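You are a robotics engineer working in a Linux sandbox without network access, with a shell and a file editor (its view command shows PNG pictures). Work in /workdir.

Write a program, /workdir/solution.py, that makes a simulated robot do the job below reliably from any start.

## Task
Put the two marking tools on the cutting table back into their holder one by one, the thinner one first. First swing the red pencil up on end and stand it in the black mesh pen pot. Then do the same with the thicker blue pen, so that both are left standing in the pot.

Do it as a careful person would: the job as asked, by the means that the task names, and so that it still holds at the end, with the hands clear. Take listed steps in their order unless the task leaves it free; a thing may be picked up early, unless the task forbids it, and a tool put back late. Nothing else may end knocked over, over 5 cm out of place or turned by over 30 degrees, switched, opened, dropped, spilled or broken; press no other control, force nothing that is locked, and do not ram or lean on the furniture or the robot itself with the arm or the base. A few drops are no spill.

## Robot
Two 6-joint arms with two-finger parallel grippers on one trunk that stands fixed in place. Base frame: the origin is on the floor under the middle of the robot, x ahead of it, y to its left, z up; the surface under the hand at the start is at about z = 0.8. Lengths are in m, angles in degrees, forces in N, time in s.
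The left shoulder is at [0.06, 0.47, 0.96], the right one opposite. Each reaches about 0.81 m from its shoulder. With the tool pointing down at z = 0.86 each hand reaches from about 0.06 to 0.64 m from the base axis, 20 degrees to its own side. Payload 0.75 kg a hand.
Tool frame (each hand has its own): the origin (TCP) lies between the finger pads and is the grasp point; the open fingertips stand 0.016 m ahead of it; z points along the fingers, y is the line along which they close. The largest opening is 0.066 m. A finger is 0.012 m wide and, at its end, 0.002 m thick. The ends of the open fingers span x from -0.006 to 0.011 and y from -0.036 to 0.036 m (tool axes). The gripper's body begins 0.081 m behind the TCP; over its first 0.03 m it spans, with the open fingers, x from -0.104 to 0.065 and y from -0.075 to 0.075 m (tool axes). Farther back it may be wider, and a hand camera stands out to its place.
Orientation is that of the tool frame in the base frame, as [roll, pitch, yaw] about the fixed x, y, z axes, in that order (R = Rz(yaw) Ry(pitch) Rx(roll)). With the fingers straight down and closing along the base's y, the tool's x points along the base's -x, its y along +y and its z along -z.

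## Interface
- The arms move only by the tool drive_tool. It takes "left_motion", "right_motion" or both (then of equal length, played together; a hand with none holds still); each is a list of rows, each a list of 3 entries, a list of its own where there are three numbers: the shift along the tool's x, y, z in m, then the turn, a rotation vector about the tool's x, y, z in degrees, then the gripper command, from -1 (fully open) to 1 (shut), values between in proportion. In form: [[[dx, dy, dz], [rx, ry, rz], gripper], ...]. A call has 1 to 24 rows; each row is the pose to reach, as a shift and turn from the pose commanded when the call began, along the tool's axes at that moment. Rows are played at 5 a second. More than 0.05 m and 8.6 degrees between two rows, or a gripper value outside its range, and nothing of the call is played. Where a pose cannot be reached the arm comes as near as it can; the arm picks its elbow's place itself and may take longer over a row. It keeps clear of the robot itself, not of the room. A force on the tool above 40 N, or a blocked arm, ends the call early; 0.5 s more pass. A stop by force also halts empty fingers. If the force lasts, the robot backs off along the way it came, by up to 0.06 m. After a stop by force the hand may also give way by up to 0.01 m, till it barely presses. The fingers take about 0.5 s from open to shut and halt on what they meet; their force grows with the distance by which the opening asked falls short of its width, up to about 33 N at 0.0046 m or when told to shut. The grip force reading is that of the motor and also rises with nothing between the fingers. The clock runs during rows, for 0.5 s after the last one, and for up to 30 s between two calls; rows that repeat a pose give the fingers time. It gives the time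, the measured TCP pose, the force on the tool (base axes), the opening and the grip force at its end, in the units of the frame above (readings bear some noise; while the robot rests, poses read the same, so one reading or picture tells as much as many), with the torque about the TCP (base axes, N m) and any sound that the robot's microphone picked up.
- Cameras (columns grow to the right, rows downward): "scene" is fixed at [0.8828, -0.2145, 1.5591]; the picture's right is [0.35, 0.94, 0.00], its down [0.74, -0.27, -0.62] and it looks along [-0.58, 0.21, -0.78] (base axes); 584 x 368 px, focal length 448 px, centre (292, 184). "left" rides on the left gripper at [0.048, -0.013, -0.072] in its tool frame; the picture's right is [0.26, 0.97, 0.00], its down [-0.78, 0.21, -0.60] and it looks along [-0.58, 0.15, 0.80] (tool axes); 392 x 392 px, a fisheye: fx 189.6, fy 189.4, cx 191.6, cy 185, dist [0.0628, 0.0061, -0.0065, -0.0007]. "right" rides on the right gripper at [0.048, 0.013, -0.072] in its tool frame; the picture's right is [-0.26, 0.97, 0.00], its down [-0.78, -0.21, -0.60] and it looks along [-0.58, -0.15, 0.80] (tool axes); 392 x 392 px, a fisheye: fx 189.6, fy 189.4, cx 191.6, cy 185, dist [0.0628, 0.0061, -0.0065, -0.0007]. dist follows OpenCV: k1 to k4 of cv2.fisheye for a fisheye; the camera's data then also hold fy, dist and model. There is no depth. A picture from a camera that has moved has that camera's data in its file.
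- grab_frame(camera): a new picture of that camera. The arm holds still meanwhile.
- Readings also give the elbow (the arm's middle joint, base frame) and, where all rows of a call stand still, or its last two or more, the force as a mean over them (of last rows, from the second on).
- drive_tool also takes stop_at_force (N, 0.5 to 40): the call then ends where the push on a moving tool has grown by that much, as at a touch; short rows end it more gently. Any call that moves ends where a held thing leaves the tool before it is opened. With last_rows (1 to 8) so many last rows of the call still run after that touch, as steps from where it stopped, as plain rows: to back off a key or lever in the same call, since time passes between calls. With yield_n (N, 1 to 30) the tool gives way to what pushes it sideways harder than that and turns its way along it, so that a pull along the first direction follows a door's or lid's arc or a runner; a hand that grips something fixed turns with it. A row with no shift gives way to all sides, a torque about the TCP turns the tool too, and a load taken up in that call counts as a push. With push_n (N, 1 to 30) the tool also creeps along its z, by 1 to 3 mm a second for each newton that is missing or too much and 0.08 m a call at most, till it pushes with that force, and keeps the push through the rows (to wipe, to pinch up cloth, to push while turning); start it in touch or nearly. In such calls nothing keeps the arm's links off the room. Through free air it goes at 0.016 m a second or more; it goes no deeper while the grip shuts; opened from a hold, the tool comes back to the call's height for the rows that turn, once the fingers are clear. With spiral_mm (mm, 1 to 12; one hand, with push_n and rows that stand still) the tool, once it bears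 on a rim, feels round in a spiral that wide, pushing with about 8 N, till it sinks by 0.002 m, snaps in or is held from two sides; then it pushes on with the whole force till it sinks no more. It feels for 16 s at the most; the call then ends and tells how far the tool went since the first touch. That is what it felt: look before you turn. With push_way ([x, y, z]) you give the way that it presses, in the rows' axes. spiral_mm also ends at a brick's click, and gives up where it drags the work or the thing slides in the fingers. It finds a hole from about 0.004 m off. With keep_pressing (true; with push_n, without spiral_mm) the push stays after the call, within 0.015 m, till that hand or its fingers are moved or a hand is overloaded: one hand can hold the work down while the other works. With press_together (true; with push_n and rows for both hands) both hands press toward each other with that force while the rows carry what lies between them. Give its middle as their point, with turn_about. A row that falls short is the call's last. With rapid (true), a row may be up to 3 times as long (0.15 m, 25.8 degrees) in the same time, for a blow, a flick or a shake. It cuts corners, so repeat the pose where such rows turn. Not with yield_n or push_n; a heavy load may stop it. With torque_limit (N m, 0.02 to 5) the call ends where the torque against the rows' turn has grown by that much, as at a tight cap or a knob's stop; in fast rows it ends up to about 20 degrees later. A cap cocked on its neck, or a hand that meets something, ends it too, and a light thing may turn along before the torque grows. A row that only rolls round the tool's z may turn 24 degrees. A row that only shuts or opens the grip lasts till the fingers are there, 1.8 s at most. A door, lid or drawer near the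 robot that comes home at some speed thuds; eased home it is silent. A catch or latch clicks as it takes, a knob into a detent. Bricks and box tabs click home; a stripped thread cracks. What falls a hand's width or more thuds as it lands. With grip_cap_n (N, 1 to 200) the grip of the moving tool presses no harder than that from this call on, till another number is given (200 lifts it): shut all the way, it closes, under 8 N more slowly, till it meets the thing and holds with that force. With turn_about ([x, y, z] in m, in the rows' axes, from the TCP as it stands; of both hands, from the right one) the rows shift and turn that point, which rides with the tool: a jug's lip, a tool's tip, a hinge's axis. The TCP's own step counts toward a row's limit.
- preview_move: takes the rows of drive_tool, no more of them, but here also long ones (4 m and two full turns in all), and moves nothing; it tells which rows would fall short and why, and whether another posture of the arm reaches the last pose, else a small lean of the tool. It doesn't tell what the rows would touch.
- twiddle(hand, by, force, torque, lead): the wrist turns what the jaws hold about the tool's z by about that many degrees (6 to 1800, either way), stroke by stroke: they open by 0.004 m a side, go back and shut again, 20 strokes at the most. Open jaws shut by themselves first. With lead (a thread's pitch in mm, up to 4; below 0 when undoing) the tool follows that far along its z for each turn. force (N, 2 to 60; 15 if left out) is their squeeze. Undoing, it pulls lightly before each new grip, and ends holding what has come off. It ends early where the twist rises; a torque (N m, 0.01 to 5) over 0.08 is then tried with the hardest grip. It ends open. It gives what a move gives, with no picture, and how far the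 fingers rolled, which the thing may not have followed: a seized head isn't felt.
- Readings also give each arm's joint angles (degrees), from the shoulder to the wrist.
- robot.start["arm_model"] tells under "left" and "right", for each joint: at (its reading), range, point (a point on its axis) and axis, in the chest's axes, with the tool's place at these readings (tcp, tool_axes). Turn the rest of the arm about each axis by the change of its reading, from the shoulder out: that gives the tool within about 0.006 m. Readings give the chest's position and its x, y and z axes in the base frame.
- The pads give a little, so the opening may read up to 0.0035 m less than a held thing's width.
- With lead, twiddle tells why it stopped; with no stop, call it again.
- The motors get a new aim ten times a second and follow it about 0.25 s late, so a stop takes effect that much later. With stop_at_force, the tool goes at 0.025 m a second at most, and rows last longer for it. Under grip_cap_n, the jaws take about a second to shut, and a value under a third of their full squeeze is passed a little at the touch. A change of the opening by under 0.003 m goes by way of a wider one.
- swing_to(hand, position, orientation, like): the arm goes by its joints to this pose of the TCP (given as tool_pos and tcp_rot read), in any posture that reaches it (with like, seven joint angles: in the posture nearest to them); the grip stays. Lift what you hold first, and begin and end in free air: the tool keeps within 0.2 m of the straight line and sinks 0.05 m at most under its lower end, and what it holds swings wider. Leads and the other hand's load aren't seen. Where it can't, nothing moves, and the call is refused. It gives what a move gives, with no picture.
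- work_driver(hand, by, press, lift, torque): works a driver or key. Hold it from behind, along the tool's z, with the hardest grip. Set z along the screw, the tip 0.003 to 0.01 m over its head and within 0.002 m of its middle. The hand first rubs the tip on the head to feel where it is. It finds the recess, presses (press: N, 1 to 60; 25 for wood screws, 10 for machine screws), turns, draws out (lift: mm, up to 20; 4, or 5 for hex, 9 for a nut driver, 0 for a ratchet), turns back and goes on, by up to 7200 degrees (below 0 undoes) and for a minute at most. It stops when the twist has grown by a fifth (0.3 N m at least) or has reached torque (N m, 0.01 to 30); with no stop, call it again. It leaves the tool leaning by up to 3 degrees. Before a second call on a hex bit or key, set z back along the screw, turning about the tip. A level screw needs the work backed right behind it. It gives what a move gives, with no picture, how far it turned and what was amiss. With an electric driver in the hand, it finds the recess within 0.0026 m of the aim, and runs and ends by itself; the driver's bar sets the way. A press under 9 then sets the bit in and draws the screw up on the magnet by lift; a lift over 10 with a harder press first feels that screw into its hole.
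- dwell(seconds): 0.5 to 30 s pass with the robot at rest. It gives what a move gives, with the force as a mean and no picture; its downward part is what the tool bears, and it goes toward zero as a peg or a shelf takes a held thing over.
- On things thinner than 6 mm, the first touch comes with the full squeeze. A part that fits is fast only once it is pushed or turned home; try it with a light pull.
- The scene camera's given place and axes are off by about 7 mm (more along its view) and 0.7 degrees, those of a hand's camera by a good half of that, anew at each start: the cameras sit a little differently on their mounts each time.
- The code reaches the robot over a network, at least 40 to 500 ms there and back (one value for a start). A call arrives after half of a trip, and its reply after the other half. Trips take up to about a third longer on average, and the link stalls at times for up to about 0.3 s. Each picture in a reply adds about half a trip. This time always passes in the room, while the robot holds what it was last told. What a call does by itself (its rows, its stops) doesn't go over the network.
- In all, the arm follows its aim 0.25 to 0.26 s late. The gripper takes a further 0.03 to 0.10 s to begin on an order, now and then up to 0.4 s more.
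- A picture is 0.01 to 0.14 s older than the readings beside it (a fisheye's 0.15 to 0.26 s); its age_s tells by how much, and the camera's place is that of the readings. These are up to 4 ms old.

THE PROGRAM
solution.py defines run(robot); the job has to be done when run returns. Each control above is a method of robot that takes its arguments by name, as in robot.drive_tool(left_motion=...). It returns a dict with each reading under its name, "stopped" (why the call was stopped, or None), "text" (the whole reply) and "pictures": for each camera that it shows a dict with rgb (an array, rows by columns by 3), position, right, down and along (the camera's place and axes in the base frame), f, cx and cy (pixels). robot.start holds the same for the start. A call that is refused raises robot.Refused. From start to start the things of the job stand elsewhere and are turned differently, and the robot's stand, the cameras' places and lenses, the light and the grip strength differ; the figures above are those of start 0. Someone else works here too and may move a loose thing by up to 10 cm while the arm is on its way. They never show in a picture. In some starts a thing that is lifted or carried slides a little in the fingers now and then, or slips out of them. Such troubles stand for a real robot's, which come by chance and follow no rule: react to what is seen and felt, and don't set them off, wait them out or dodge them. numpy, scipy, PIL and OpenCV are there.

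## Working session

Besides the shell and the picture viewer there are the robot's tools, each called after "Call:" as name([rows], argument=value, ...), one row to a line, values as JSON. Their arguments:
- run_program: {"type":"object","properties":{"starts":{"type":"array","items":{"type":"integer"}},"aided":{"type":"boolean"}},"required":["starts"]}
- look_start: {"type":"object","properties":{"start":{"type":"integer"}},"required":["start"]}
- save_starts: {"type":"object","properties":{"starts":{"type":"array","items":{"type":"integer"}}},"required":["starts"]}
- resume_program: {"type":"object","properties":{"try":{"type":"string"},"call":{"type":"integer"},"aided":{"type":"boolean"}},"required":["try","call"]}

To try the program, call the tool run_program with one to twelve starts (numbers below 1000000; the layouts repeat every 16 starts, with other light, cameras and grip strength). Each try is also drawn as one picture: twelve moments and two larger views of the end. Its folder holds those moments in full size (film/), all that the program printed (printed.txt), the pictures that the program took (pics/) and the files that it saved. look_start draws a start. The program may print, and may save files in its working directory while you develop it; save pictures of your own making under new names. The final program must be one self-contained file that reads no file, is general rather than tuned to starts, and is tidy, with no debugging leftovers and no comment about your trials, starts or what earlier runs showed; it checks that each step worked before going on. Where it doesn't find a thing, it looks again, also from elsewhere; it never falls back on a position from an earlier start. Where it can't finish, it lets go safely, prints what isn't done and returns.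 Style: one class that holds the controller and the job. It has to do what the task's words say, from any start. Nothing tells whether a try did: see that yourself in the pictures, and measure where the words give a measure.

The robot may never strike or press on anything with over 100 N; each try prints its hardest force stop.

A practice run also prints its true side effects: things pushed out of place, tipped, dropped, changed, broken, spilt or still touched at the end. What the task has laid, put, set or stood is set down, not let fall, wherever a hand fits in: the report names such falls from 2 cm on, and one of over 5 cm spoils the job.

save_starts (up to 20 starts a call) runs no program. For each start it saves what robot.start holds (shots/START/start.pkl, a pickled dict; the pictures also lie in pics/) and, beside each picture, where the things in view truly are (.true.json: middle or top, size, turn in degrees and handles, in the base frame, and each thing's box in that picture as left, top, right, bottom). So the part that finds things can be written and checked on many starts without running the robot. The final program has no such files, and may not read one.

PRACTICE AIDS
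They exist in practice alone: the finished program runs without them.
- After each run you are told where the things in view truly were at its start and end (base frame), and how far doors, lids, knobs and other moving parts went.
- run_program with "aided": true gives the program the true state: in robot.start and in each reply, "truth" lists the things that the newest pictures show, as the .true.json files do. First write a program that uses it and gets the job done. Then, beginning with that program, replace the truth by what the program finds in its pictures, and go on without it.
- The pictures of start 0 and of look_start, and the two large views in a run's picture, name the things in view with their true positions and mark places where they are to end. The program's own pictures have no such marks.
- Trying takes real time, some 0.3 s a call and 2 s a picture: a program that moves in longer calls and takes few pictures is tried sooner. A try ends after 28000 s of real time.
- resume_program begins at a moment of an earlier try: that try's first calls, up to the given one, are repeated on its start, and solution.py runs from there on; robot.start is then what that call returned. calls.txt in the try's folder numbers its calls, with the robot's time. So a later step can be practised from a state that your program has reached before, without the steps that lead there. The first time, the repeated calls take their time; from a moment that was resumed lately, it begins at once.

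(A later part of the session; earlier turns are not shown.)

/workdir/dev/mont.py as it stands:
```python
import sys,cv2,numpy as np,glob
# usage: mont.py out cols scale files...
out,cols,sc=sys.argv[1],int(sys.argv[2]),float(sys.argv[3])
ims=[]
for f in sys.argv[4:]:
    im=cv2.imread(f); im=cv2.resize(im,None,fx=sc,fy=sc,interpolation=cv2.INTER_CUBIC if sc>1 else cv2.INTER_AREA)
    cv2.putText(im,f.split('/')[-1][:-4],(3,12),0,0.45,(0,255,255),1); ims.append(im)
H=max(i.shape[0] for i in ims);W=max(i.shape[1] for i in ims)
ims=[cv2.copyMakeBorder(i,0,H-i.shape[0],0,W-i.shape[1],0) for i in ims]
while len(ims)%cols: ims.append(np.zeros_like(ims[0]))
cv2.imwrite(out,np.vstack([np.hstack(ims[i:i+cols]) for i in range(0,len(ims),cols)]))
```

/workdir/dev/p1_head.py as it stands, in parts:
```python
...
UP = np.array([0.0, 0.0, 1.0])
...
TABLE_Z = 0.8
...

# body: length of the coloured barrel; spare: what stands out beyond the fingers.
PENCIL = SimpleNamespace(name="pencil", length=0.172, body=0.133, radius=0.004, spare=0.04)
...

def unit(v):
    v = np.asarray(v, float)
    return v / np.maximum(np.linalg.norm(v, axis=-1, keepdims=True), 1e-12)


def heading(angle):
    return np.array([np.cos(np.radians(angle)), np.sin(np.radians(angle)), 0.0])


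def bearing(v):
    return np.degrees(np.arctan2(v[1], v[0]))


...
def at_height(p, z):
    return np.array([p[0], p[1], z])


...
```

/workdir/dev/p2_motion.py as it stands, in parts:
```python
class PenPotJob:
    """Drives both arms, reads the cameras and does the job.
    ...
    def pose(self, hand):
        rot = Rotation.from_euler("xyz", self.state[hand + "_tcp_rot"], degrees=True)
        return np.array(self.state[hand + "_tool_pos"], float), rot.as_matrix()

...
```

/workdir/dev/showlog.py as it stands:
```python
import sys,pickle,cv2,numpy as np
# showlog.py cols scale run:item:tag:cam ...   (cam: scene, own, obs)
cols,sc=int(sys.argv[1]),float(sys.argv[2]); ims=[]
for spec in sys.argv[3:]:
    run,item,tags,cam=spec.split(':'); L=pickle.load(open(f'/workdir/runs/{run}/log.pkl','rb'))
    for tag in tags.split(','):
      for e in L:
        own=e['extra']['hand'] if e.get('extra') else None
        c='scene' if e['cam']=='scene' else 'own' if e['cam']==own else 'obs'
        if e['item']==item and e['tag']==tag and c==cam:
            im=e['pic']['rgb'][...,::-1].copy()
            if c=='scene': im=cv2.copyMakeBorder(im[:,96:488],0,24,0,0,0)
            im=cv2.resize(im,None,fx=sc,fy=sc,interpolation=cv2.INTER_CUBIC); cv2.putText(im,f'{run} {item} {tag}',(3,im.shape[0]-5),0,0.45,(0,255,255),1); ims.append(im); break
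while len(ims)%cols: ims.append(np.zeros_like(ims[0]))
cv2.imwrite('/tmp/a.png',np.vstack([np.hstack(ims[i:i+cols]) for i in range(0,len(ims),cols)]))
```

View /tmp/a.png

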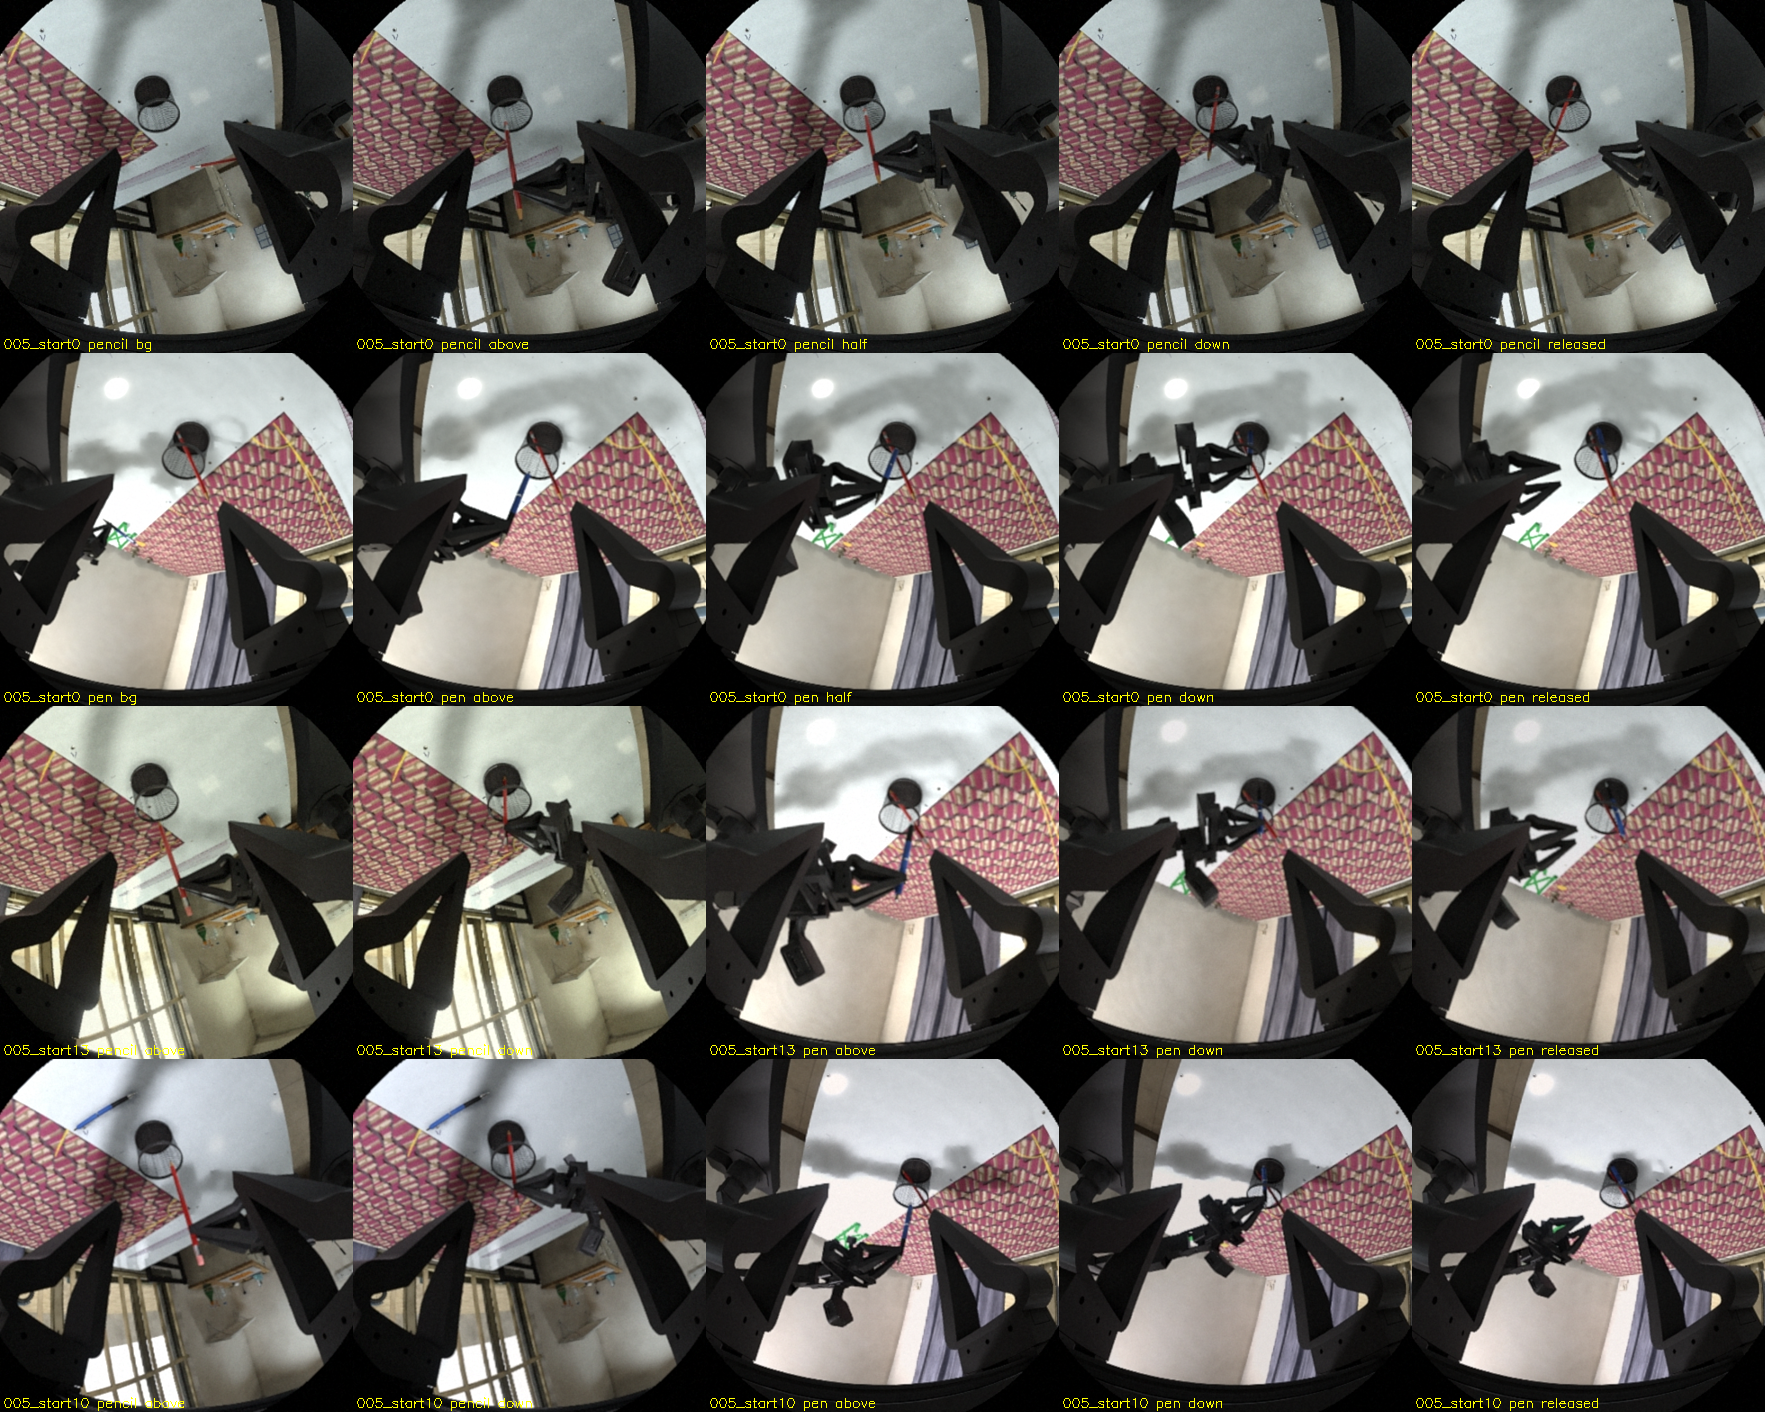

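```bash
cd /workdir && python dev/showlog.py 5 0.9 005_start0:pencil:above,released:own 005_start0:pen:above,released:own 005_start13:pen:above:own 005_start0:pencil:above,released:scene 005_start0:pen:above,down,released:scene 005_start13:pencil:above,down:scene 005_start13:pen:above,down,released:scene 005_start14:pencil:bg,above,down,released:scene 005_start2:pen:above:scene
```

```text
(no output)
```

View /tmp/a.png

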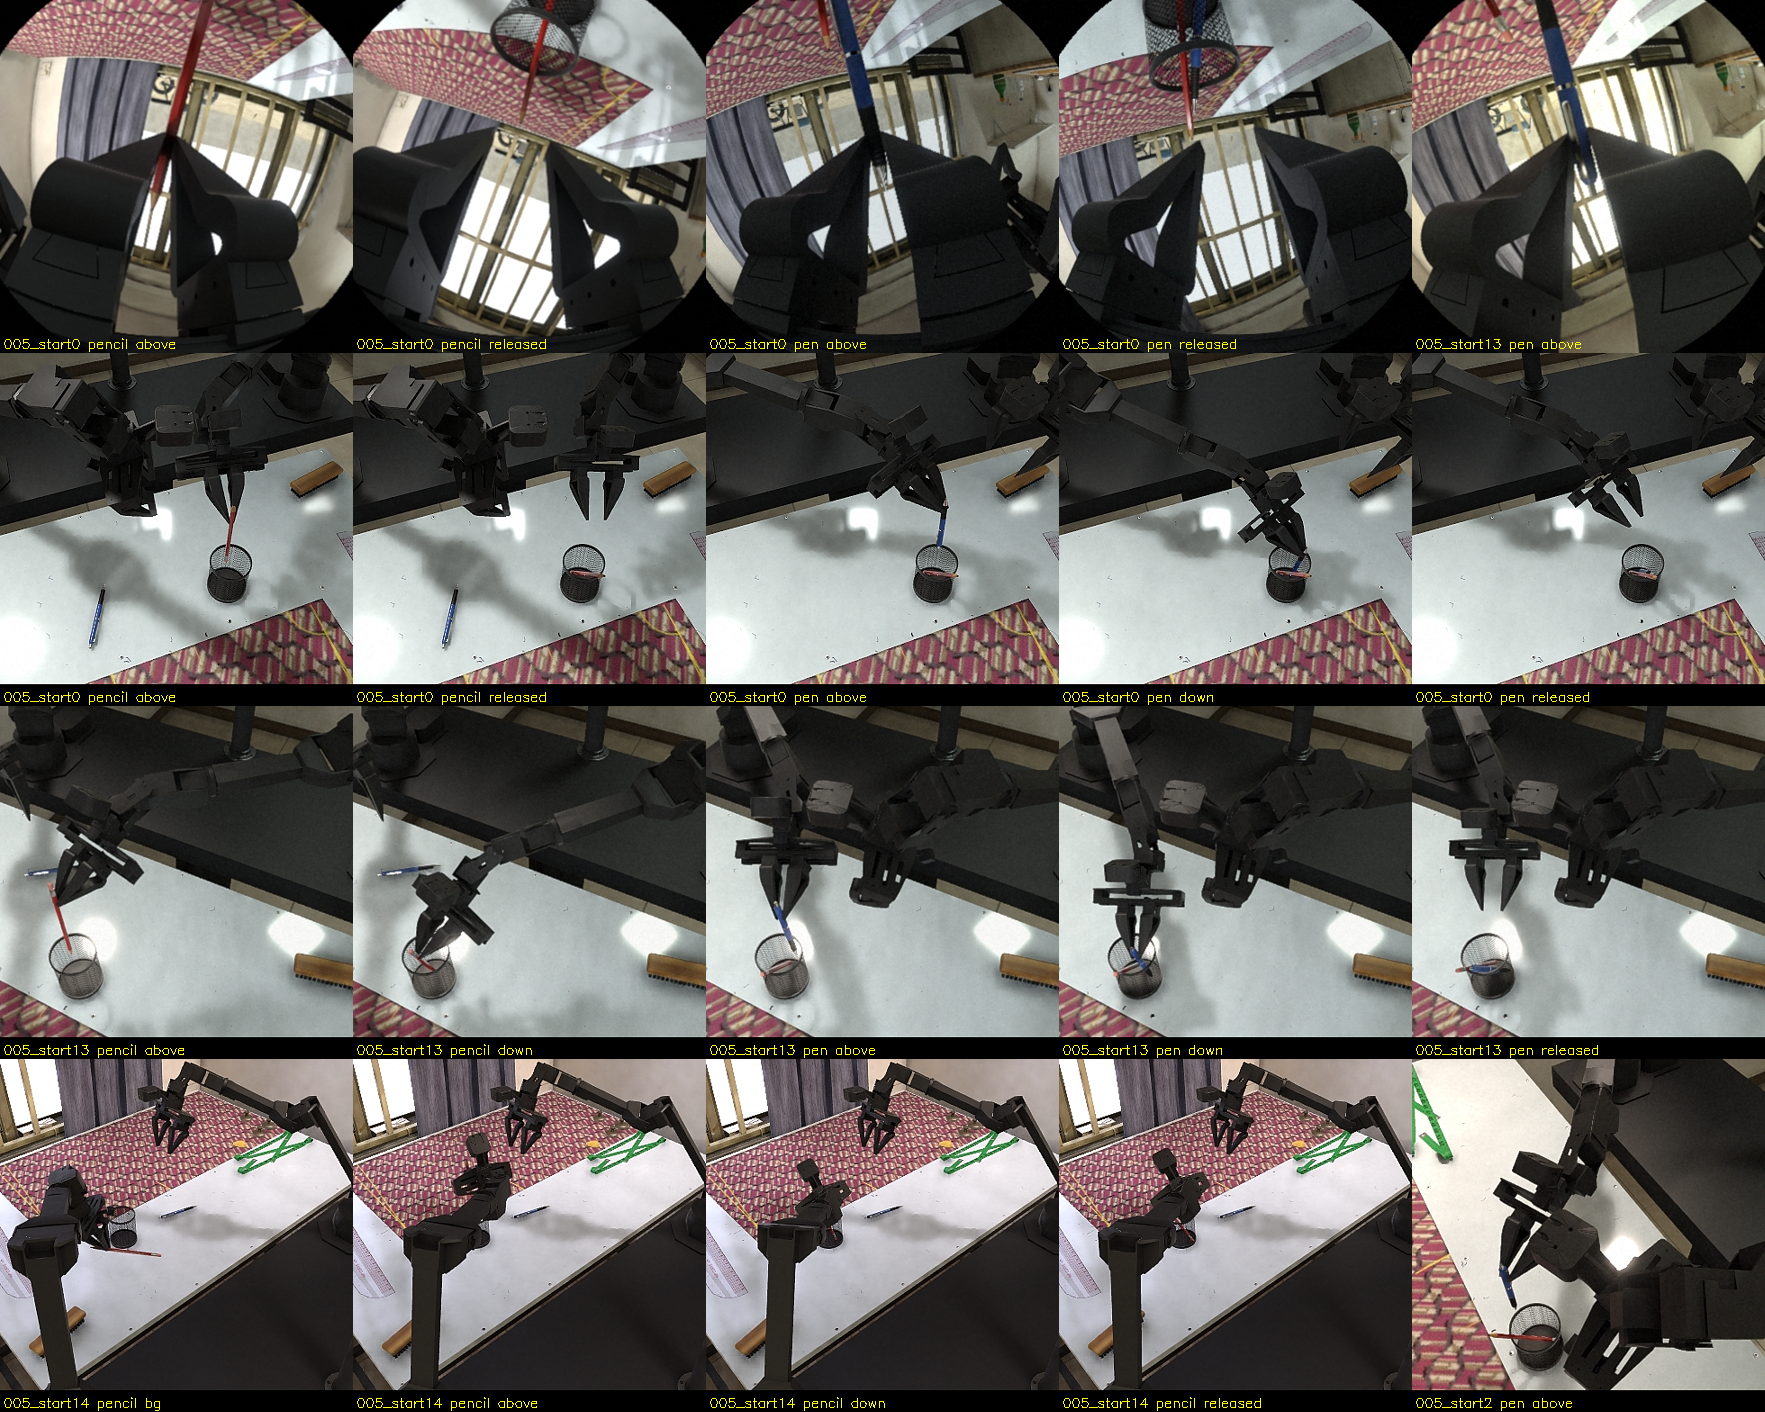

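```bash
cd /workdir && for s in 14 4 15; do echo == $s; grep -v " touch " runs/005_start$s/notes.txt | cut -c1-210; done; ls runs/005_start14; grep -n -i "left the tool" -B3 runs/005_start14/calls.txt | cut -c1-250 | head -30
```

```text
== 14
1.6 plan left 1 20 0 [ 34.  29. 100.  22.  60.  58.]
23.0 shut centre in tool err [ 1. -1. -2.] world [ 0. -1.  2.] 39.0 4 [0.8, 0.809] 0.0061
25.8 lifted centre in tool err [ 0.  0. -2.] world [0. 0. 2.] 39.0 4 [0.956, 0.964] 0.0061
29.9 pot [0.521 0.03  0.8  ] [0.521, 0.03, 0.849]
29.9 insertion 1.3 az -14 way 20 lean 20 [0.    0.    0.051] [ 56.  26.  79. -76.  41.  89.]
36.6 above centre in tool err [2. 6. 4.] world [ 4.  5. -3.] 92.0 91 [0.917, 1.089] 0.0061
41.2 half centre in tool err [1. 5. 3.] world [ 4.  5. -2.] 99.0 91 [0.869, 1.041] 0.0061
45.2 down centre in tool err [0. 5. 3.] world [ 4.  4. -3.] 27.0 75 [0.805, 0.97] 0.0061
45.2 pot [0.521, 0.03, 0.849]
48.6 released [0.535, 0.038, 0.875] [0.803, 0.948] pot [0.521, 0.03, 0.849]
48.6 leans to 30 36
48.6 plan right 1 20 0 [ 23.  33.  93.  23.  44. 111.]
78.7 shut centre in tool err [ 1.  1. -3.] world [ 1. -0.  3.] -105.0 2 [0.799, 0.813] 0.008
82.3 FAILED the right arm was stopped: stopped in row 10 (right hand): the held thing left the tool; the commanded pose is now the measured one
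86.3 plan right 1 20 0 [ 20.  33.  93.  24.  46. 108.]
104.6 shut centre in tool err [-1. -0. -3.] world [-1. -2.  2.] -103.0 0 [0.8, 0.811] 0.0082
108.0 FAILED the right arm was stopped: stopped in row 10 (right hand): the held thing left the tool; the commanded pose is now the measured one
112.2 plan right 1 20 0 [ 19.  33.  93.  24.  46. 107.]
130.6 shut centre in tool err [ 3.  1. -1.] world [1. 3. 2.] -104.0 9 [0.799, 0.812] 0.0078
134.0 FAILED the right arm was stopped: stopped in row 9 (right hand): the held thing left the tool; the commanded pose is now the measured one
== 4
1.6 plan left 1 20 0 [40. 45. 70.  9. 83. 24.]
20.6 shut centre in tool err [-1.  5.  2.] world [ 2.  4. -2.] -16.0 6 [0.8, 0.809] 0.0059
23.5 lifted centre in tool err [-1.  2.  2.] world [ 1.  1. -2.] -15.0 6 [0.949, 0.961] 0.0059
27.3 pot [ 0.529 -0.013  0.8  ] [0.529, -0.013, 0.849]
27.3 insertion 1.5 az -16 way 20 lean 20 [0.    0.    0.051] [ 57.  33.  67. -71.  41.  82.]
34.0 above centre in tool err [ -6. -10.  -1.] world [ -2. -10.   6.] -137.0 93 [0.93, 1.103] 0.0053
38.9 half centre in tool err [ -4. -13.  -0.] world [ -2. -13.   4.] -134.0 93 [0.866, 1.038] 0.0053
47.3 down centre in tool err [ 2. -8.  1.] world [-2. -8. -0.] 9.0 72 [0.803, 0.97] 0.0053
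47.3 pot [0.529, -0.013, 0.849]
50.9 released [0.544, -0.016, 0.876] [0.803, 0.95] pot [0.529, -0.013, 0.849]
50.9 leans to 1 34
50.9 plan right 1 20 0 [ 39.  46.  68. -22.  68. -80.]
76.3 shut centre in tool err [1. 6. 2.] world [-4. -5. -2.] 126.0 4 [0.8, 0.811] 0.008
79.7 FAILED the right arm was stopped: stopped in row 9 (right hand): the held thing left the tool; the commanded pose is now the measured one
84.5 plan right 1 20 0 [ 39.  46.  67. -22.  69. -80.]
102.1 shut centre in tool err [0. 5. 2.] world [-4. -4. -2.] 126.0 18 [0.798, 0.811] 0.008
105.0 lifted centre in tool err [-2.  3.  4.] world [-3. -2. -4.] 127.0 18 [0.948, 0.963] 0.008
108.8 pot [ 0.529 -0.013  0.8  ] [0.529, -0.013, 0.849]
108.8 insertion 3.1 az 24 way 20 lean 10 [-0.005  0.018  0.051] [ 54.  29.  77. -77.  29.  87.]
118.6 above centre in tool err [  5. -17.   2.] world [  8. -16.  -6.] -8.0 88 [0.916, 1.059] 0.008
122.5 half centre in tool err [  5. -19.   2.] world [  8. -17.  -6.] -5.0 88 [0.869, 1.011] 0.008
126.4 down centre in tool err [  5. -17.   3.] world [  7. -16.  -6.] 13.0 78 [0.807, 0.948] 0.008
126.4 pot [0.529, -0.013, 0.849]
130.1 released [0.535, -0.011, 0.863] [0.8, 0.925] pot [0.529, -0.013, 0.849]
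130.1 leans to -13 35
== 15
1.6 plan left 1 20 0 [29. 49. 61. 21. 68. 91.]
16.6 shut centre in tool err [-61.  18.   1.] world [  2.  60. -23.] 70.0 0 [0.8, 0.808] 0.0
19.0 lifted centre in tool err [-106.   25.  125.] world [  -1.   61. -155.] 70.0 0 [0.8, 0.808] 0.0
19.0 FAILED empty
23.2 plan left 1 20 0 [23. 45. 71. 22. 65. 84.]
41.0 shut centre in tool err [ 2. -3. -3.] world [ 3. -2.  4.] 72.0 7 [0.799, 0.808] 0.0061
44.5 FAILED the left arm was stopped: stopped in row 10 (left hand): the held thing left the tool; the commanded pose is now the measured one
48.5 plan left 1 20 0 [22. 44. 72. 22. 64. 86.]
66.8 shut centre in tool err [-1. -3. -4.] world [4. 2. 4.] 76.0 35 [0.798, 0.809] 0.0055
69.5 lifted centre in tool err [-8. -2. 10.] world [  3.   4. -12.] 77.0 44 [0.916, 0.976] 0.0053
72.7 pot [ 0.48 -0.05  0.8 ] [0.48, -0.05, 0.849]
72.7 insertion 1.3 az -21 way 20 lean 20 [0.    0.    0.051] [ 63.  32.  68. -72.  41.  83.]
83.4 above centre in tool err [-6.  9. 18.] world [21.  1. -1.] 153.0 106 [0.925, 1.092] 0.0053
88.7 half centre in tool err [-6. 11. 19.] world [22.  3. -1.] 155.0 106 [0.868, 1.035] 0.0053
92.5 down centre in tool err [-10.   9.  17.] world [21.  1. -4.] 85.0 103 [0.803, 0.972] 0.0053
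92.5 pot [0.48, -0.05, 0.849]
96.0 released [0.471, -0.036, 0.875] [0.803, 0.947] pot [0.48, -0.05, 0.849]
96.0 leans to 121 36
96.0 plan right 1 10 -10 [26. 53. 54. 15. 74. 42.]
122.4 FAILED the right arm was stopped: stopped in row 1 (right hand): the force on the tool passed its limit at 40 N (the readings are from after the stop); the commanded pose is now the measured one
128.1 plan right 1 10 -10 [26. 53. 53. 15. 74. 42.]
145.2 shut centre in tool err [ 0.  0. -3.] world [ 0. -1.  3.] 161.0 1 [0.8, 0.81] 0.0111
147.9 lifted centre in tool err [ 1. -1. -2.] world [-2. -1.  2.] 163.0 14 [0.952, 0.964] 0.0109
152.2 pot [ 0.48 -0.05  0.8 ] [0.48, -0.05, 0.849]
152.2 insertion 4.9 az 95 way 100 lean 10 [0.018 0.005 0.051] [  25.   35.   73.   87.   68. -106.]
161.1 above centre in tool err [-11. -11.  -6.] world [12. -3. 12.] 70.0 94 [0.934, 1.077] 0.0109
165.7 half centre in tool err [ -9. -14.  -6.] world [14. -3. 10.] 68.0 94 [0.867, 1.01] 0.0109
169.4 down centre in tool err [ -8. -13.  -5.] world [13. -1.  9.] -68.0 84 [0.803, 0.946] 0.0109
169.4 pot [0.48, -0.05, 0.849]
172.6 released [0.48, -0.037, 0.863] [0.799, 0.927] pot [0.48, -0.05, 0.849]
172.6 leans to 149 35
calls.txt
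film
film.png
log.pkl
notes.txt
pics
printed.txt
solution.py
```

```bash
cd /workdir
python - <<'E'
import re
s=open('dev/p1_head.py').read()
a=s.index('# body: length'); b=s.index('def unit')
s=s[:a]+'''# barrel: where the coloured part begins and ends, from the middle toward the point;
# channel: its colour; spare: what stands out beyond the fingers when it is held.
PENCIL = SimpleNamespace(name="pencil", length=0.172, radius=0.004, barrel=(-0.066, 0.066),
                         channel=0, spare=0.04)
PEN = SimpleNamespace(name="pen", length=0.142, radius=0.005, barrel=(-0.063, 0.021),
                      channel=2, spare=0.025)


'''+s[b:]
open('dev/p1_head.py','w').write(s)
E
cat > dev/p4_vision.py <<'E'

    # ---------------------------------------------------------------------- vision

    def look(self, camera):
        return self.view_of(self.robot.grab_frame(camera=camera)["pictures"][camera])

    @staticmethod
    def view_of(picture):
        """A picture's camera and its colours as logarithms, with the table's cast taken out."""
        rgb = cv2.GaussianBlur(picture["rgb"].astype(np.float32), (0, 0), 0.6)
        logs = np.log(rgb + 12)
        shade = logs.mean(axis=2)
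        bright = (shade > np.percentile(shade, 70)) & (rgb.max(axis=2) < 250)
        cast = np.median((logs - shade[..., None])[bright], axis=0) if bright.any() else 0
        return SimpleNamespace(
            position=np.array(picture["position"], float), dist=picture.get("dist"),
            axes=np.array([picture["right"], picture["down"], picture["along"]], float),
            focus=np.array([picture["f"], picture.get("fy", picture["f"])]),
            centre=np.array([picture["cx"], picture["cy"]]), logs=logs - cast, shade=shade)

    @staticmethod
    def project(view, points):
        local = (points - view.position) @ view.axes.T
        if view.dist is None:
            return view.centre + view.focus * local[..., :2] / np.maximum(local[..., 2:], 1e-3)
        angle = np.arctan2(np.linalg.norm(local[..., :2], axis=-1, keepdims=True), local[..., 2:])
        bent = angle * np.polyval([*view.dist[::-1], 1], np.minimum(angle, 1.4) ** 2)
        return view.centre + view.focus * bent * unit(local[..., :2])

    def sample(self, view, image, points):
        """What `image` shows at a two-dimensional array of points; zero outside it."""
        return cv2.remap(image, self.project(view, points).astype(np.float32), None,
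                         cv2.INTER_LINEAR)

    @staticmethod
    def grid(centre, along, across, length, width, step):
        rows, columns = (np.arange(-round(size / step), round(size / step) + 1) * step
                         for size in (length, width))
        return centre + rows[:, None, None] * along + columns[None, :, None] * across

    @staticmethod
    def tint(view, item):
        """By how much the tool's own colour outshines the other two."""
        return view.logs[..., item.channel] - np.delete(view.logs, item.channel, axis=2).max(axis=2)

    @staticmethod
    def ridge(image, flank):
        """By how much each value tops both that lie `flank` columns beside it."""
        wide = np.pad(image, ((0, 0), (flank, flank)), mode="edge")
        return image - np.maximum(wide[:, :-2 * flank], wide[:, 2 * flank:])

    def find_barrel(self, view, item, centre, along, across, reach, swerve):
        """The two ends of the coloured barrel, as seen on a plane through `centre`, or None.

        It is sought within `reach` of the centre and `swerve` of the direction `along`.
        """
        step, length = 0.002, item.barrel[1] - item.barrel[0]
        tint = self.tint(view, item)
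        size = reach + length / 2
        flat = self.sample(view, tint, self.grid(centre, along, across, size, size, step))
        middle, rim = len(flat) // 2, round(length / 2 / step)
        best = (0.0,)
        for angle in np.arange(-swerve, swerve + 1, 3.0):
            spin = cv2.getRotationMatrix2D((middle, middle), angle, 1)
            ridge = self.ridge(cv2.warpAffine(flat, spin, flat.shape), 5)
            score = cv2.blur(np.clip(ridge, -0.15, 0.15), (1, 2 * rim + 1))[rim:-rim, rim:-rim]
            _, peak, _, (column, row) = cv2.minMaxLoc(score)
            if peak > best[0]:
                best = (peak, angle, (row + rim - middle) * step, (column + rim - middle) * step)
        if best[0] < 0.04:
            return None
        peak, angle, ahead, aside = best
        cosine, sine = np.cos(np.radians(angle)), np.sin(np.radians(angle))
        along, across = cosine * along - sine * across, cosine * across + sine * along
        centre = centre + ahead * along + aside * across
        return self.trace_barrel(view, tint, centre, along, across, length, peak)

    def trace_barrel(self, view, tint, centre, along, across, length, peak):
        """Follow a barrel that is roughly known to its middle line and its ends."""
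        offsets = np.arange(-7, 8) / 1000
        for _ in range(3):
            points = self.grid(centre, along, across, length, 0.018, 0.001)
            ridge = self.ridge(self.sample(view, tint, points), 10)[:, 11:-11]
            places = (points[:, 0] - centre) @ along
            profile = ridge[:, 4:-4].max(axis=1)
            level = np.percentile(profile[np.abs(places) < length / 2], 60)
            total = np.cumsum(np.minimum(profile, level) - 0.4 * level)
            last = np.argmax(total - np.minimum.accumulate(total))
            first = np.argmin(total[:last + 1])
            if last - first < 20:
                return None
            weights = np.maximum(ridge[first:last] - 0.4 * level, 1e-6)
            slope, shift = np.polyfit(places[first:last], weights @ offsets / weights.sum(axis=1), 1,
                                      w=np.sqrt(weights.sum(axis=1)))
            ends = [centre + s * along + (shift + slope * s) * across for s in places[[first, last]]]
            centre, along = (ends[0] + ends[1]) / 2, unit(ends[1] - ends[0])
            across = unit(across - (across @ along) * along)
        self.quality = (peak, level)
        return np.array(ends)
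E
cat > dev/tv.py <<'E'
import sys,pickle,glob,json,time,numpy as np,cv2
from types import SimpleNamespace
np.set_printoptions(precision=3,suppress=True,linewidth=170)
src=''.join(open('/workdir/dev/'+f).read() for f in ('p1_head.py','p2_motion.py','p3_plan.py','p4_vision.py'))
exec(compile(src,'sol','exec'))
def job(state=None):
    J=PenPotJob.__new__(PenPotJob); J.standing={}; J.pot=None; return J
def shots():
    for d in sorted(glob.glob('/workdir/shots/*'),key=lambda p:int(p.split('/')[-1])):
        st=pickle.load(open(d+'/start.pkl','rb')); T={}
        for c in ('scene','left','right'):
            for t in json.load(open(f'{d}/pics/000_{c}.true.json'))['things']: T[t['name']]=t
        yield d.split('/')[-1],st,T
def logs(pat='005_*'):
    for d in sorted(glob.glob('/workdir/runs/'+pat+'/log.pkl')):
        T={}
        for e in pickle.load(open(d,'rb')):
            for t in e['truth']: T[t['name']]=t
            own=e['extra']['hand'] if e.get('extra') else None
            e['role']='scene' if e['cam']=='scene' else 'own' if e['cam']==own else 'obs'
            e['T']=dict(T); e['seen']=[t['name'] for t in e['truth']]; e['run']=d.split('/')[-2]
            yield e
ITEMS={'pencil':PENCIL,'pen':PEN}
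E
cat > dev/tv1.py <<'E'
from tv import *
J=job()
for n,st,T in shots():
    v=J.view_of(st['pictures']['scene']); out=n
    for it in (PENCIL,PEN):
        t0=time.time(); e=J.find_barrel(v,it,np.array([.45,0,.804]),heading(0),heading(90),0.45,90); t=T[it.name]
        c=np.array(t['centre'])+heading(t['yaw'])*np.mean(it.barrel)
        if e is None: out+='  | none'; continue
        out+=f"  | {it.name} err {((e.mean(0)-c)[:2]*1000).round()} len {np.linalg.norm(e[1]-e[0])*1000:.0f} ang {(bearing(e[1]-e[0])-t['yaw']+90)%180-90:.0f} q {J.quality[0]:.3f} {J.quality[1]:.2f}"
    print(out,round(time.time()-t0,2))
E
cd dev && python tv1.py
```

```text
0  | pencil err [-12.  12.] len 138 ang -0 q 0.150 0.92  | pen err [-7.  6.] len 86 ang -1 q 0.150 0.42 0.21
1  | pencil err [-7.  2.] len 134 ang -1 q 0.150 0.72  | pen err [-16.  -1.] len 86 ang -1 q 0.149 0.30 0.11
2  | pencil err [-18.   5.] len 139 ang -0 q 0.150 0.88  | pen err [-19.  -4.] len 86 ang 0 q 0.150 0.44 0.13
3  | pencil err [ -8. -24.] len 135 ang 0 q 0.150 0.87  | pen err [ -7. -13.] len 84 ang -2 q 0.148 0.45 0.11
4  | pencil err [ 2. 17.] len 142 ang -0 q 0.150 0.33  | pen err [-4. 19.] len 86 ang -1 q 0.150 0.42 0.11
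5  | pencil err [ -2. -10.] len 136 ang 0 q 0.150 0.66  | pen err [ 7. -6.] len 87 ang 0 q 0.150 0.43 0.12
6  | pencil err [-9.  6.] len 138 ang -1 q 0.150 0.97  | pen err [-11.  -3.] len 85 ang -3 q 0.149 0.35 0.11
7  | pencil err [  5. -13.] len 134 ang -0 q 0.150 0.68  | pen err [  7. -10.] len 84 ang -0 q 0.148 0.38 0.11
8  | pencil err [ 17. -10.] len 88 ang 1 q 0.150 0.74  | pen err [ 6. -9.] len 82 ang 1 q 0.147 0.37 0.14
9  | pencil err [-5. 11.] len 136 ang -0 q 0.150 0.90  | pen err [-15.   7.] len 84 ang -3 q 0.149 0.40 0.22
10  | pencil err [-33.  21.] len 143 ang -0 q 0.150 0.58  | pen err [-20.   5.] len 88 ang -0 q 0.150 0.42 0.14
11  | pencil err [16.  1.] len 136 ang 1 q 0.150 0.81  | pen err [13.  1.] len 84 ang -2 q 0.148 0.33 0.14
12  | pencil err [0. 3.] len 130 ang 0 q 0.149 0.81  | pen err [6. 1.] len 84 ang 1 q 0.149 0.43 0.14
13  | pencil err [10.  2.] len 136 ang 1 q 0.150 0.90  | pen err [15.  2.] len 84 ang -1 q 0.136 0.26 0.14
14  | pencil err [ 2. -1.] len 137 ang 1 q 0.150 0.57  | pen err [-6. -3.] len 86 ang -2 q 0.106 0.15 0.15
15  | pencil err [ 0. -9.] len 138 ang 0 q 0.150 0.91  | pen err [ -5. -15.] len 86 ang -1 q 0.149 0.37 0.14
16  | pencil err [-8. -5.] len 138 ang 1 q 0.150 0.79  | pen err [ -1. -13.] len 86 ang -2 q 0.144 0.20 0.15
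17  | pencil err [19. -9.] len 136 ang 1 q 0.150 0.76  | pen err [  7. -10.] len 85 ang 0 q 0.150 0.44 0.21
18  | pencil err [ 16. -10.] len 136 ang -0 q 0.150 0.41  | pen err [ 13. -11.] len 80 ang 0 q 0.145 0.34 0.14
19  | pencil err [  4. -20.] len 137 ang 1 q 0.150 0.82  | pen err [  7. -14.] len 84 ang -2 q 0.146 0.28 0.14
20  | pencil err [-10. -10.] len 138 ang 0 q 0.150 1.04  | pen err [-16.  -9.] len 84 ang -4 q 0.145 0.32 0.14
21  | pencil err [-12.   5.] len 137 ang -0 q 0.150 0.69  | pen err [-5.  5.] len 87 ang -0 q 0.150 0.34 0.13
22  | pencil err [-7. 14.] len 141 ang -0 q 0.150 0.80  | pen err [-5. -0.] len 85 ang -3 q 0.149 0.32 0.13
23  | pencil err [ 1. 11.] len 138 ang -1 q 0.150 0.87  | pen err [3. 3.] len 84 ang -3 q 0.150 0.42 0.13
24  | pencil err [-110.  124.] len 148 ang -88 q 0.110 0.12  | pen err [-13. -10.] len 87 ang 0 q 0.150 0.35 0.13
25  | pencil err [-7. 20.] len 144 ang 0 q 0.150 0.44  | pen err [-15.  12.] len 88 ang -1 q 0.147 0.20 0.18
26  | pencil err [7. 6.] len 169 ang -0 q 0.150 0.31  | pen err [ 3. 11.] len 84 ang -0 q 0.150 0.40 0.15
27  | pencil err [-5.  9.] len 174 ang 1 q 0.150 0.40  | pen err [-5. 10.] len 89 ang -1 q 0.149 0.31 0.15
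28  | pencil err [-11.  11.] len 138 ang 1 q 0.150 0.69  | pen err [-10.   9.] len 83 ang 1 q 0.149 0.45 0.11
29  | pencil err [1. 3.] len 166 ang 0 q 0.150 0.44  | pen err [-1.  5.] len 88 ang 1 q 0.150 0.42 0.12
30  | pencil err [1. 2.] len 142 ang 0 q 0.150 0.37  | pen err [-0. -5.] len 84 ang 0 q 0.150 0.44 0.1
31  | pencil err [-6. 14.] len 136 ang 0 q 0.150 0.81  | pen err [-11.  12.] len 83 ang -0 q 0.148 0.38 0.09
32  | pencil err [-2. 10.] len 140 ang -0 q 0.150 0.85  | pen err [ 3. -1.] len 86 ang -4 q 0.149 0.32 0.09
33  | pencil err [17.  0.] len 137 ang 1 q 0.150 0.59  | pen err [7. 1.] len 84 ang 0 q 0.150 0.45 0.14
34  | pencil err [ 1. 17.] len 136 ang 0 q 0.150 0.71  | pen err [ 3. 13.] len 82 ang -2 q 0.144 0.33 0.25
35  | pencil err [  2. -18.] len 139 ang 1 q 0.150 0.81  | pen err [  0. -14.] len 85 ang -3 q 0.134 0.23 0.13
```

```bash
cd /workdir && python dev/mont.py /tmp/a.png 3 1 $(for i in 24 8 26 27 25 30; do ls shots/$i/pics/*scene.png; done)
```

```text
(no output)
```

View /tmp/a.png

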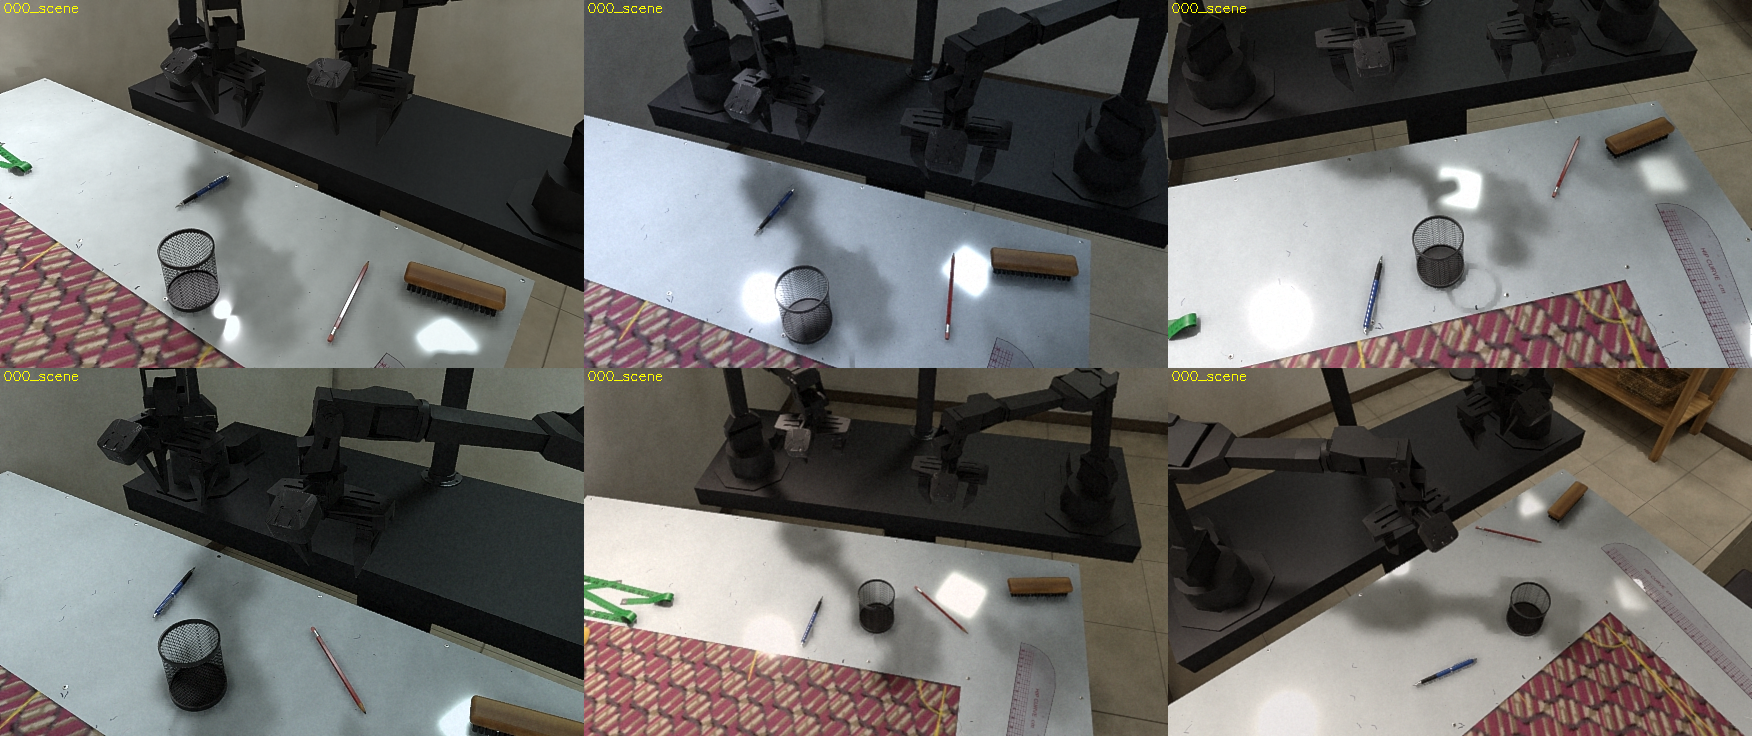

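```bash
cd /workdir/dev && cat > tv2.py <<'E'
from tv import *
J=job()
for e in logs():
    if e['role']!='own' or e['tag'] not in('hover1','hover2','hover3','touch'): continue
    it=ITEMS[e['item']]; t=e['T'][it.name]; v=J.view_of(e['pic']); J.state=e['state']; g=e['extra']; p,R=J.pose(e['cam'])
    fw=unit(at_height(R@g['axis'],0)); c0=at_height(p+R@g['pinch'],TABLE_Z+it.radius)+fw*(it.length/2-it.spare)
    ends=J.find_barrel(v,it,c0,fw,np.cross(UP,fw),0.12,90)
    ax=heading(t['yaw']); te=np.array([t['centre']+ax*b for b in it.barrel]); 
    if (te[1]-te[0])@fw<0: te=te[::-1]
    if e['tag']=='hover1': print(); print(e['run'][9:],it.name[:4],end=' ')
    if ends is None: print('| none',end=' '); continue
    if (ends[1]-ends[0])@fw<0: ends=ends[::-1]
    d=(ends[0]-te[0]); print(f"| {d@fw*1000:4.0f} {d@np.cross(UP,fw)*1000:4.0f} L{np.linalg.norm(ends[1]-ends[0])*1000:4.0f} a{(bearing(ends[1]-ends[0])-t['yaw']+90)%180-90:3.0f} q{J.quality[0]:.3f} {J.quality[1]:.2f}",end=' ')
E
python tv2.py
```

```text
0 penc |   -3   -8 L 142 a -0 q0.150 1.02 |   -7   -9 L 145 a -0 q0.150 1.11 |   -9   -8 L 146 a -1 q0.150 1.13 |  -10   -8 L 135 a -1 q0.150 1.12 
0 pen |   -4    6 L  83 a -0 q0.148 0.49 |   -3    2 L  83 a -1 q0.147 0.50 |   -3    1 L  84 a -1 q0.147 0.50 |   -2    0 L  74 a -1 q0.132 0.48 
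1 penc |   12    9 L 139 a -3 q0.150 1.00 |   13   21 L 138 a -4 q0.131 0.93 |   84    4 L  56 a -4 q0.081 0.97 |   88    4 L  64 a -4 q0.074 0.36 
1 penc |  -17   -6 L 135 a -0 q0.150 1.00 |  -13   -5 L 134 a -1 q0.150 1.06 |  -13   -5 L 134 a -1 q0.150 1.08 |  -12   -4 L 126 a -1 q0.150 1.07 
1 penc |  -17   -8 L 134 a -0 q0.150 0.99 |  -14   -7 L 134 a -0 q0.150 1.08 |  -12   -5 L 134 a -1 q0.150 1.08 |  -11   -4 L 125 a -1 q0.150 1.03 
1 pen |    4   10 L  86 a -2 q0.150 0.51 |   -0    7 L  86 a -2 q0.150 0.53 |   -1    6 L  86 a -2 q0.150 0.53 |   -2    6 L  76 a -2 q0.134 0.52 
10 penc |    0   -7 L 136 a -2 q0.150 1.00 |   -0   -3 L 134 a -3 q0.150 1.11 |    0   -2 L 121 a -3 q0.143 1.10 |    0   -2 L 110 a -3 q0.142 1.09 
10 pen |    3    3 L  88 a -1 q0.150 0.46 |    5    1 L  89 a -1 q0.150 0.48 |    5    1 L  80 a -1 q0.142 0.48 |    4    1 L  73 a -1 q0.124 0.48 
11 penc |    4    2 L 146 a -3 q0.150 1.05 |   22   -2 L 148 a -2 q0.150 1.16 |   -7    4 L 145 a -2 q0.150 1.07 |  -11    5 L 147 a -2 q0.150 1.00 
12 penc |    6   16 L 146 a -2 q0.150 0.95 |    2   11 L 150 a -2 q0.150 1.08 |    0   10 L 134 a -2 q0.150 1.07 |   -0    9 L 124 a -2 q0.150 1.10 
13 penc |    5   -4 L 138 a  1 q0.150 0.98 |    3   -2 L 139 a  1 q0.150 1.10 |    3   -1 L 128 a  1 q0.147 1.15 |    2   -1 L 112 a  1 q0.142 1.17 
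13 pen |    0    3 L  87 a  3 q0.150 0.37 |    1    3 L  88 a  3 q0.150 0.47 |   -1    3 L  91 a  3 q0.148 0.50 |   -3    3 L  94 a  3 q0.148 0.54 
14 penc |   -9   11 L 131 a -2 q0.150 1.03 |   -8    8 L 125 a -3 q0.150 1.08 |   -7    7 L 128 a -3 q0.150 1.06 |   -7    6 L 120 a -3 q0.147 1.05 
14 pen |    2   -2 L  84 a -1 q0.150 0.42 |    5   -0 L  85 a -0 q0.149 0.44 |    4   -0 L  84 a -0 q0.148 0.44 |    5   -0 L  68 a  0 q0.122 0.43 
14 pen |    3   -2 L  84 a -0 q0.150 0.43 |    4   -1 L  85 a  0 q0.149 0.44 |    5   -1 L  84 a  0 q0.148 0.44 |    4   -0 L  70 a  1 q0.124 0.44 
14 pen |    3   -2 L  84 a -1 q0.149 0.43 |    4   -0 L  85 a -0 q0.148 0.44 |    4   -0 L  84 a -0 q0.148 0.44 |    5   -0 L  66 a  0 q0.118 0.43 
15 penc |  -14    7 L 134 a -1 q0.150 1.07 |   37   19 L 132 a -1 q0.150 1.12 |  -13    5 L 137 a -1 q0.150 1.19 |  -12    5 L 136 a -1 q0.150 1.21 
15 penc |  -16    5 L 134 a -1 q0.150 1.07 |  -12    3 L 132 a -1 q0.150 1.12 |  -11    2 L 132 a -1 q0.150 1.13 |  -11    2 L 123 a -1 q0.150 1.13 
15 penc |  -16    6 L 134 a -1 q0.150 1.07 |  -13    4 L 133 a -2 q0.150 1.12 |  -11    4 L 132 a -2 q0.150 1.14 |  -10    3 L 126 a -2 q0.150 1.13 
15 pen |    5    9 L  82 a -2 q0.148 0.48 |    7    5 L  82 a -1 q0.144 0.50 |    9    4 L  81 a -1 q0.143 0.52 |    9    3 L  81 a -1 q0.140 0.53 
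15 pen |    5    9 L  82 a -3 q0.147 0.46 |    7    6 L  82 a -2 q0.145 0.50 |    8    4 L  82 a -2 q0.143 0.52 |    9    3 L  81 a -2 q0.141 0.53 
2 penc |   -4   -3 L 137 a  2 q0.150 1.02 |   -7   -1 L 136 a  2 q0.150 1.11 |   -9   -1 L 138 a  2 q0.150 1.10 |   -9   -0 L 138 a  2 q0.150 1.10 
2 pen |   -2   11 L  84 a -1 q0.149 0.48 |   -4   10 L  84 a -2 q0.150 0.48 |   -5    9 L  84 a -1 q0.148 0.51 |   -6    8 L  85 a -1 q0.150 0.51 
3 penc |    7    2 L 130 a  1 q0.150 0.87 |   27    6 L 138 a  0 q0.150 1.09 |    3    2 L 140 a  0 q0.150 1.12 |    2    2 L 143 a  0 q0.150 1.09 
4 penc |   -6    8 L 142 a  1 q0.150 1.08 |   -8    3 L 135 a  2 q0.150 1.13 |   -9    1 L 120 a  2 q0.150 1.14 |  -10   -0 L 109 a  3 q0.147 1.15 
4 pen |   10   14 L  89 a  1 q0.150 0.47 |    5   13 L  92 a  2 q0.150 0.50 |    2   12 L  94 a  2 q0.150 0.47 |    1   12 L  82 a  3 q0.146 0.47 
4 pen |   11   14 L  89 a  2 q0.150 0.48 |    5   13 L  92 a  3 q0.150 0.48 |    3   12 L  94 a  3 q0.150 0.47 |    2   12 L  82 a  4 q0.146 0.47 
7 penc |  -13    5 L 138 a -2 q0.150 0.96 |   17  -33 L 115 a -0 q0.143 1.14 |   -3    4 L 128 a -1 q0.147 1.14 |    7    5 L 103 a -1 q0.120 1.07 
7 penc |  -14    3 L 138 a -1 q0.150 1.04 |  -12    3 L 138 a -1 q0.150 1.24 |  -13    3 L 140 a -1 q0.150 1.28 |  -12    3 L 130 a -1 q0.150 1.27 
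7 pen |   -5    3 L  84 a -0 q0.149 0.46 |   -0   -2 L  83 a -1 q0.147 0.46 |   -0   -3 L  82 a -2 q0.143 0.47 |    1   -4 L  67 a -2 q0.121 0.47 
```

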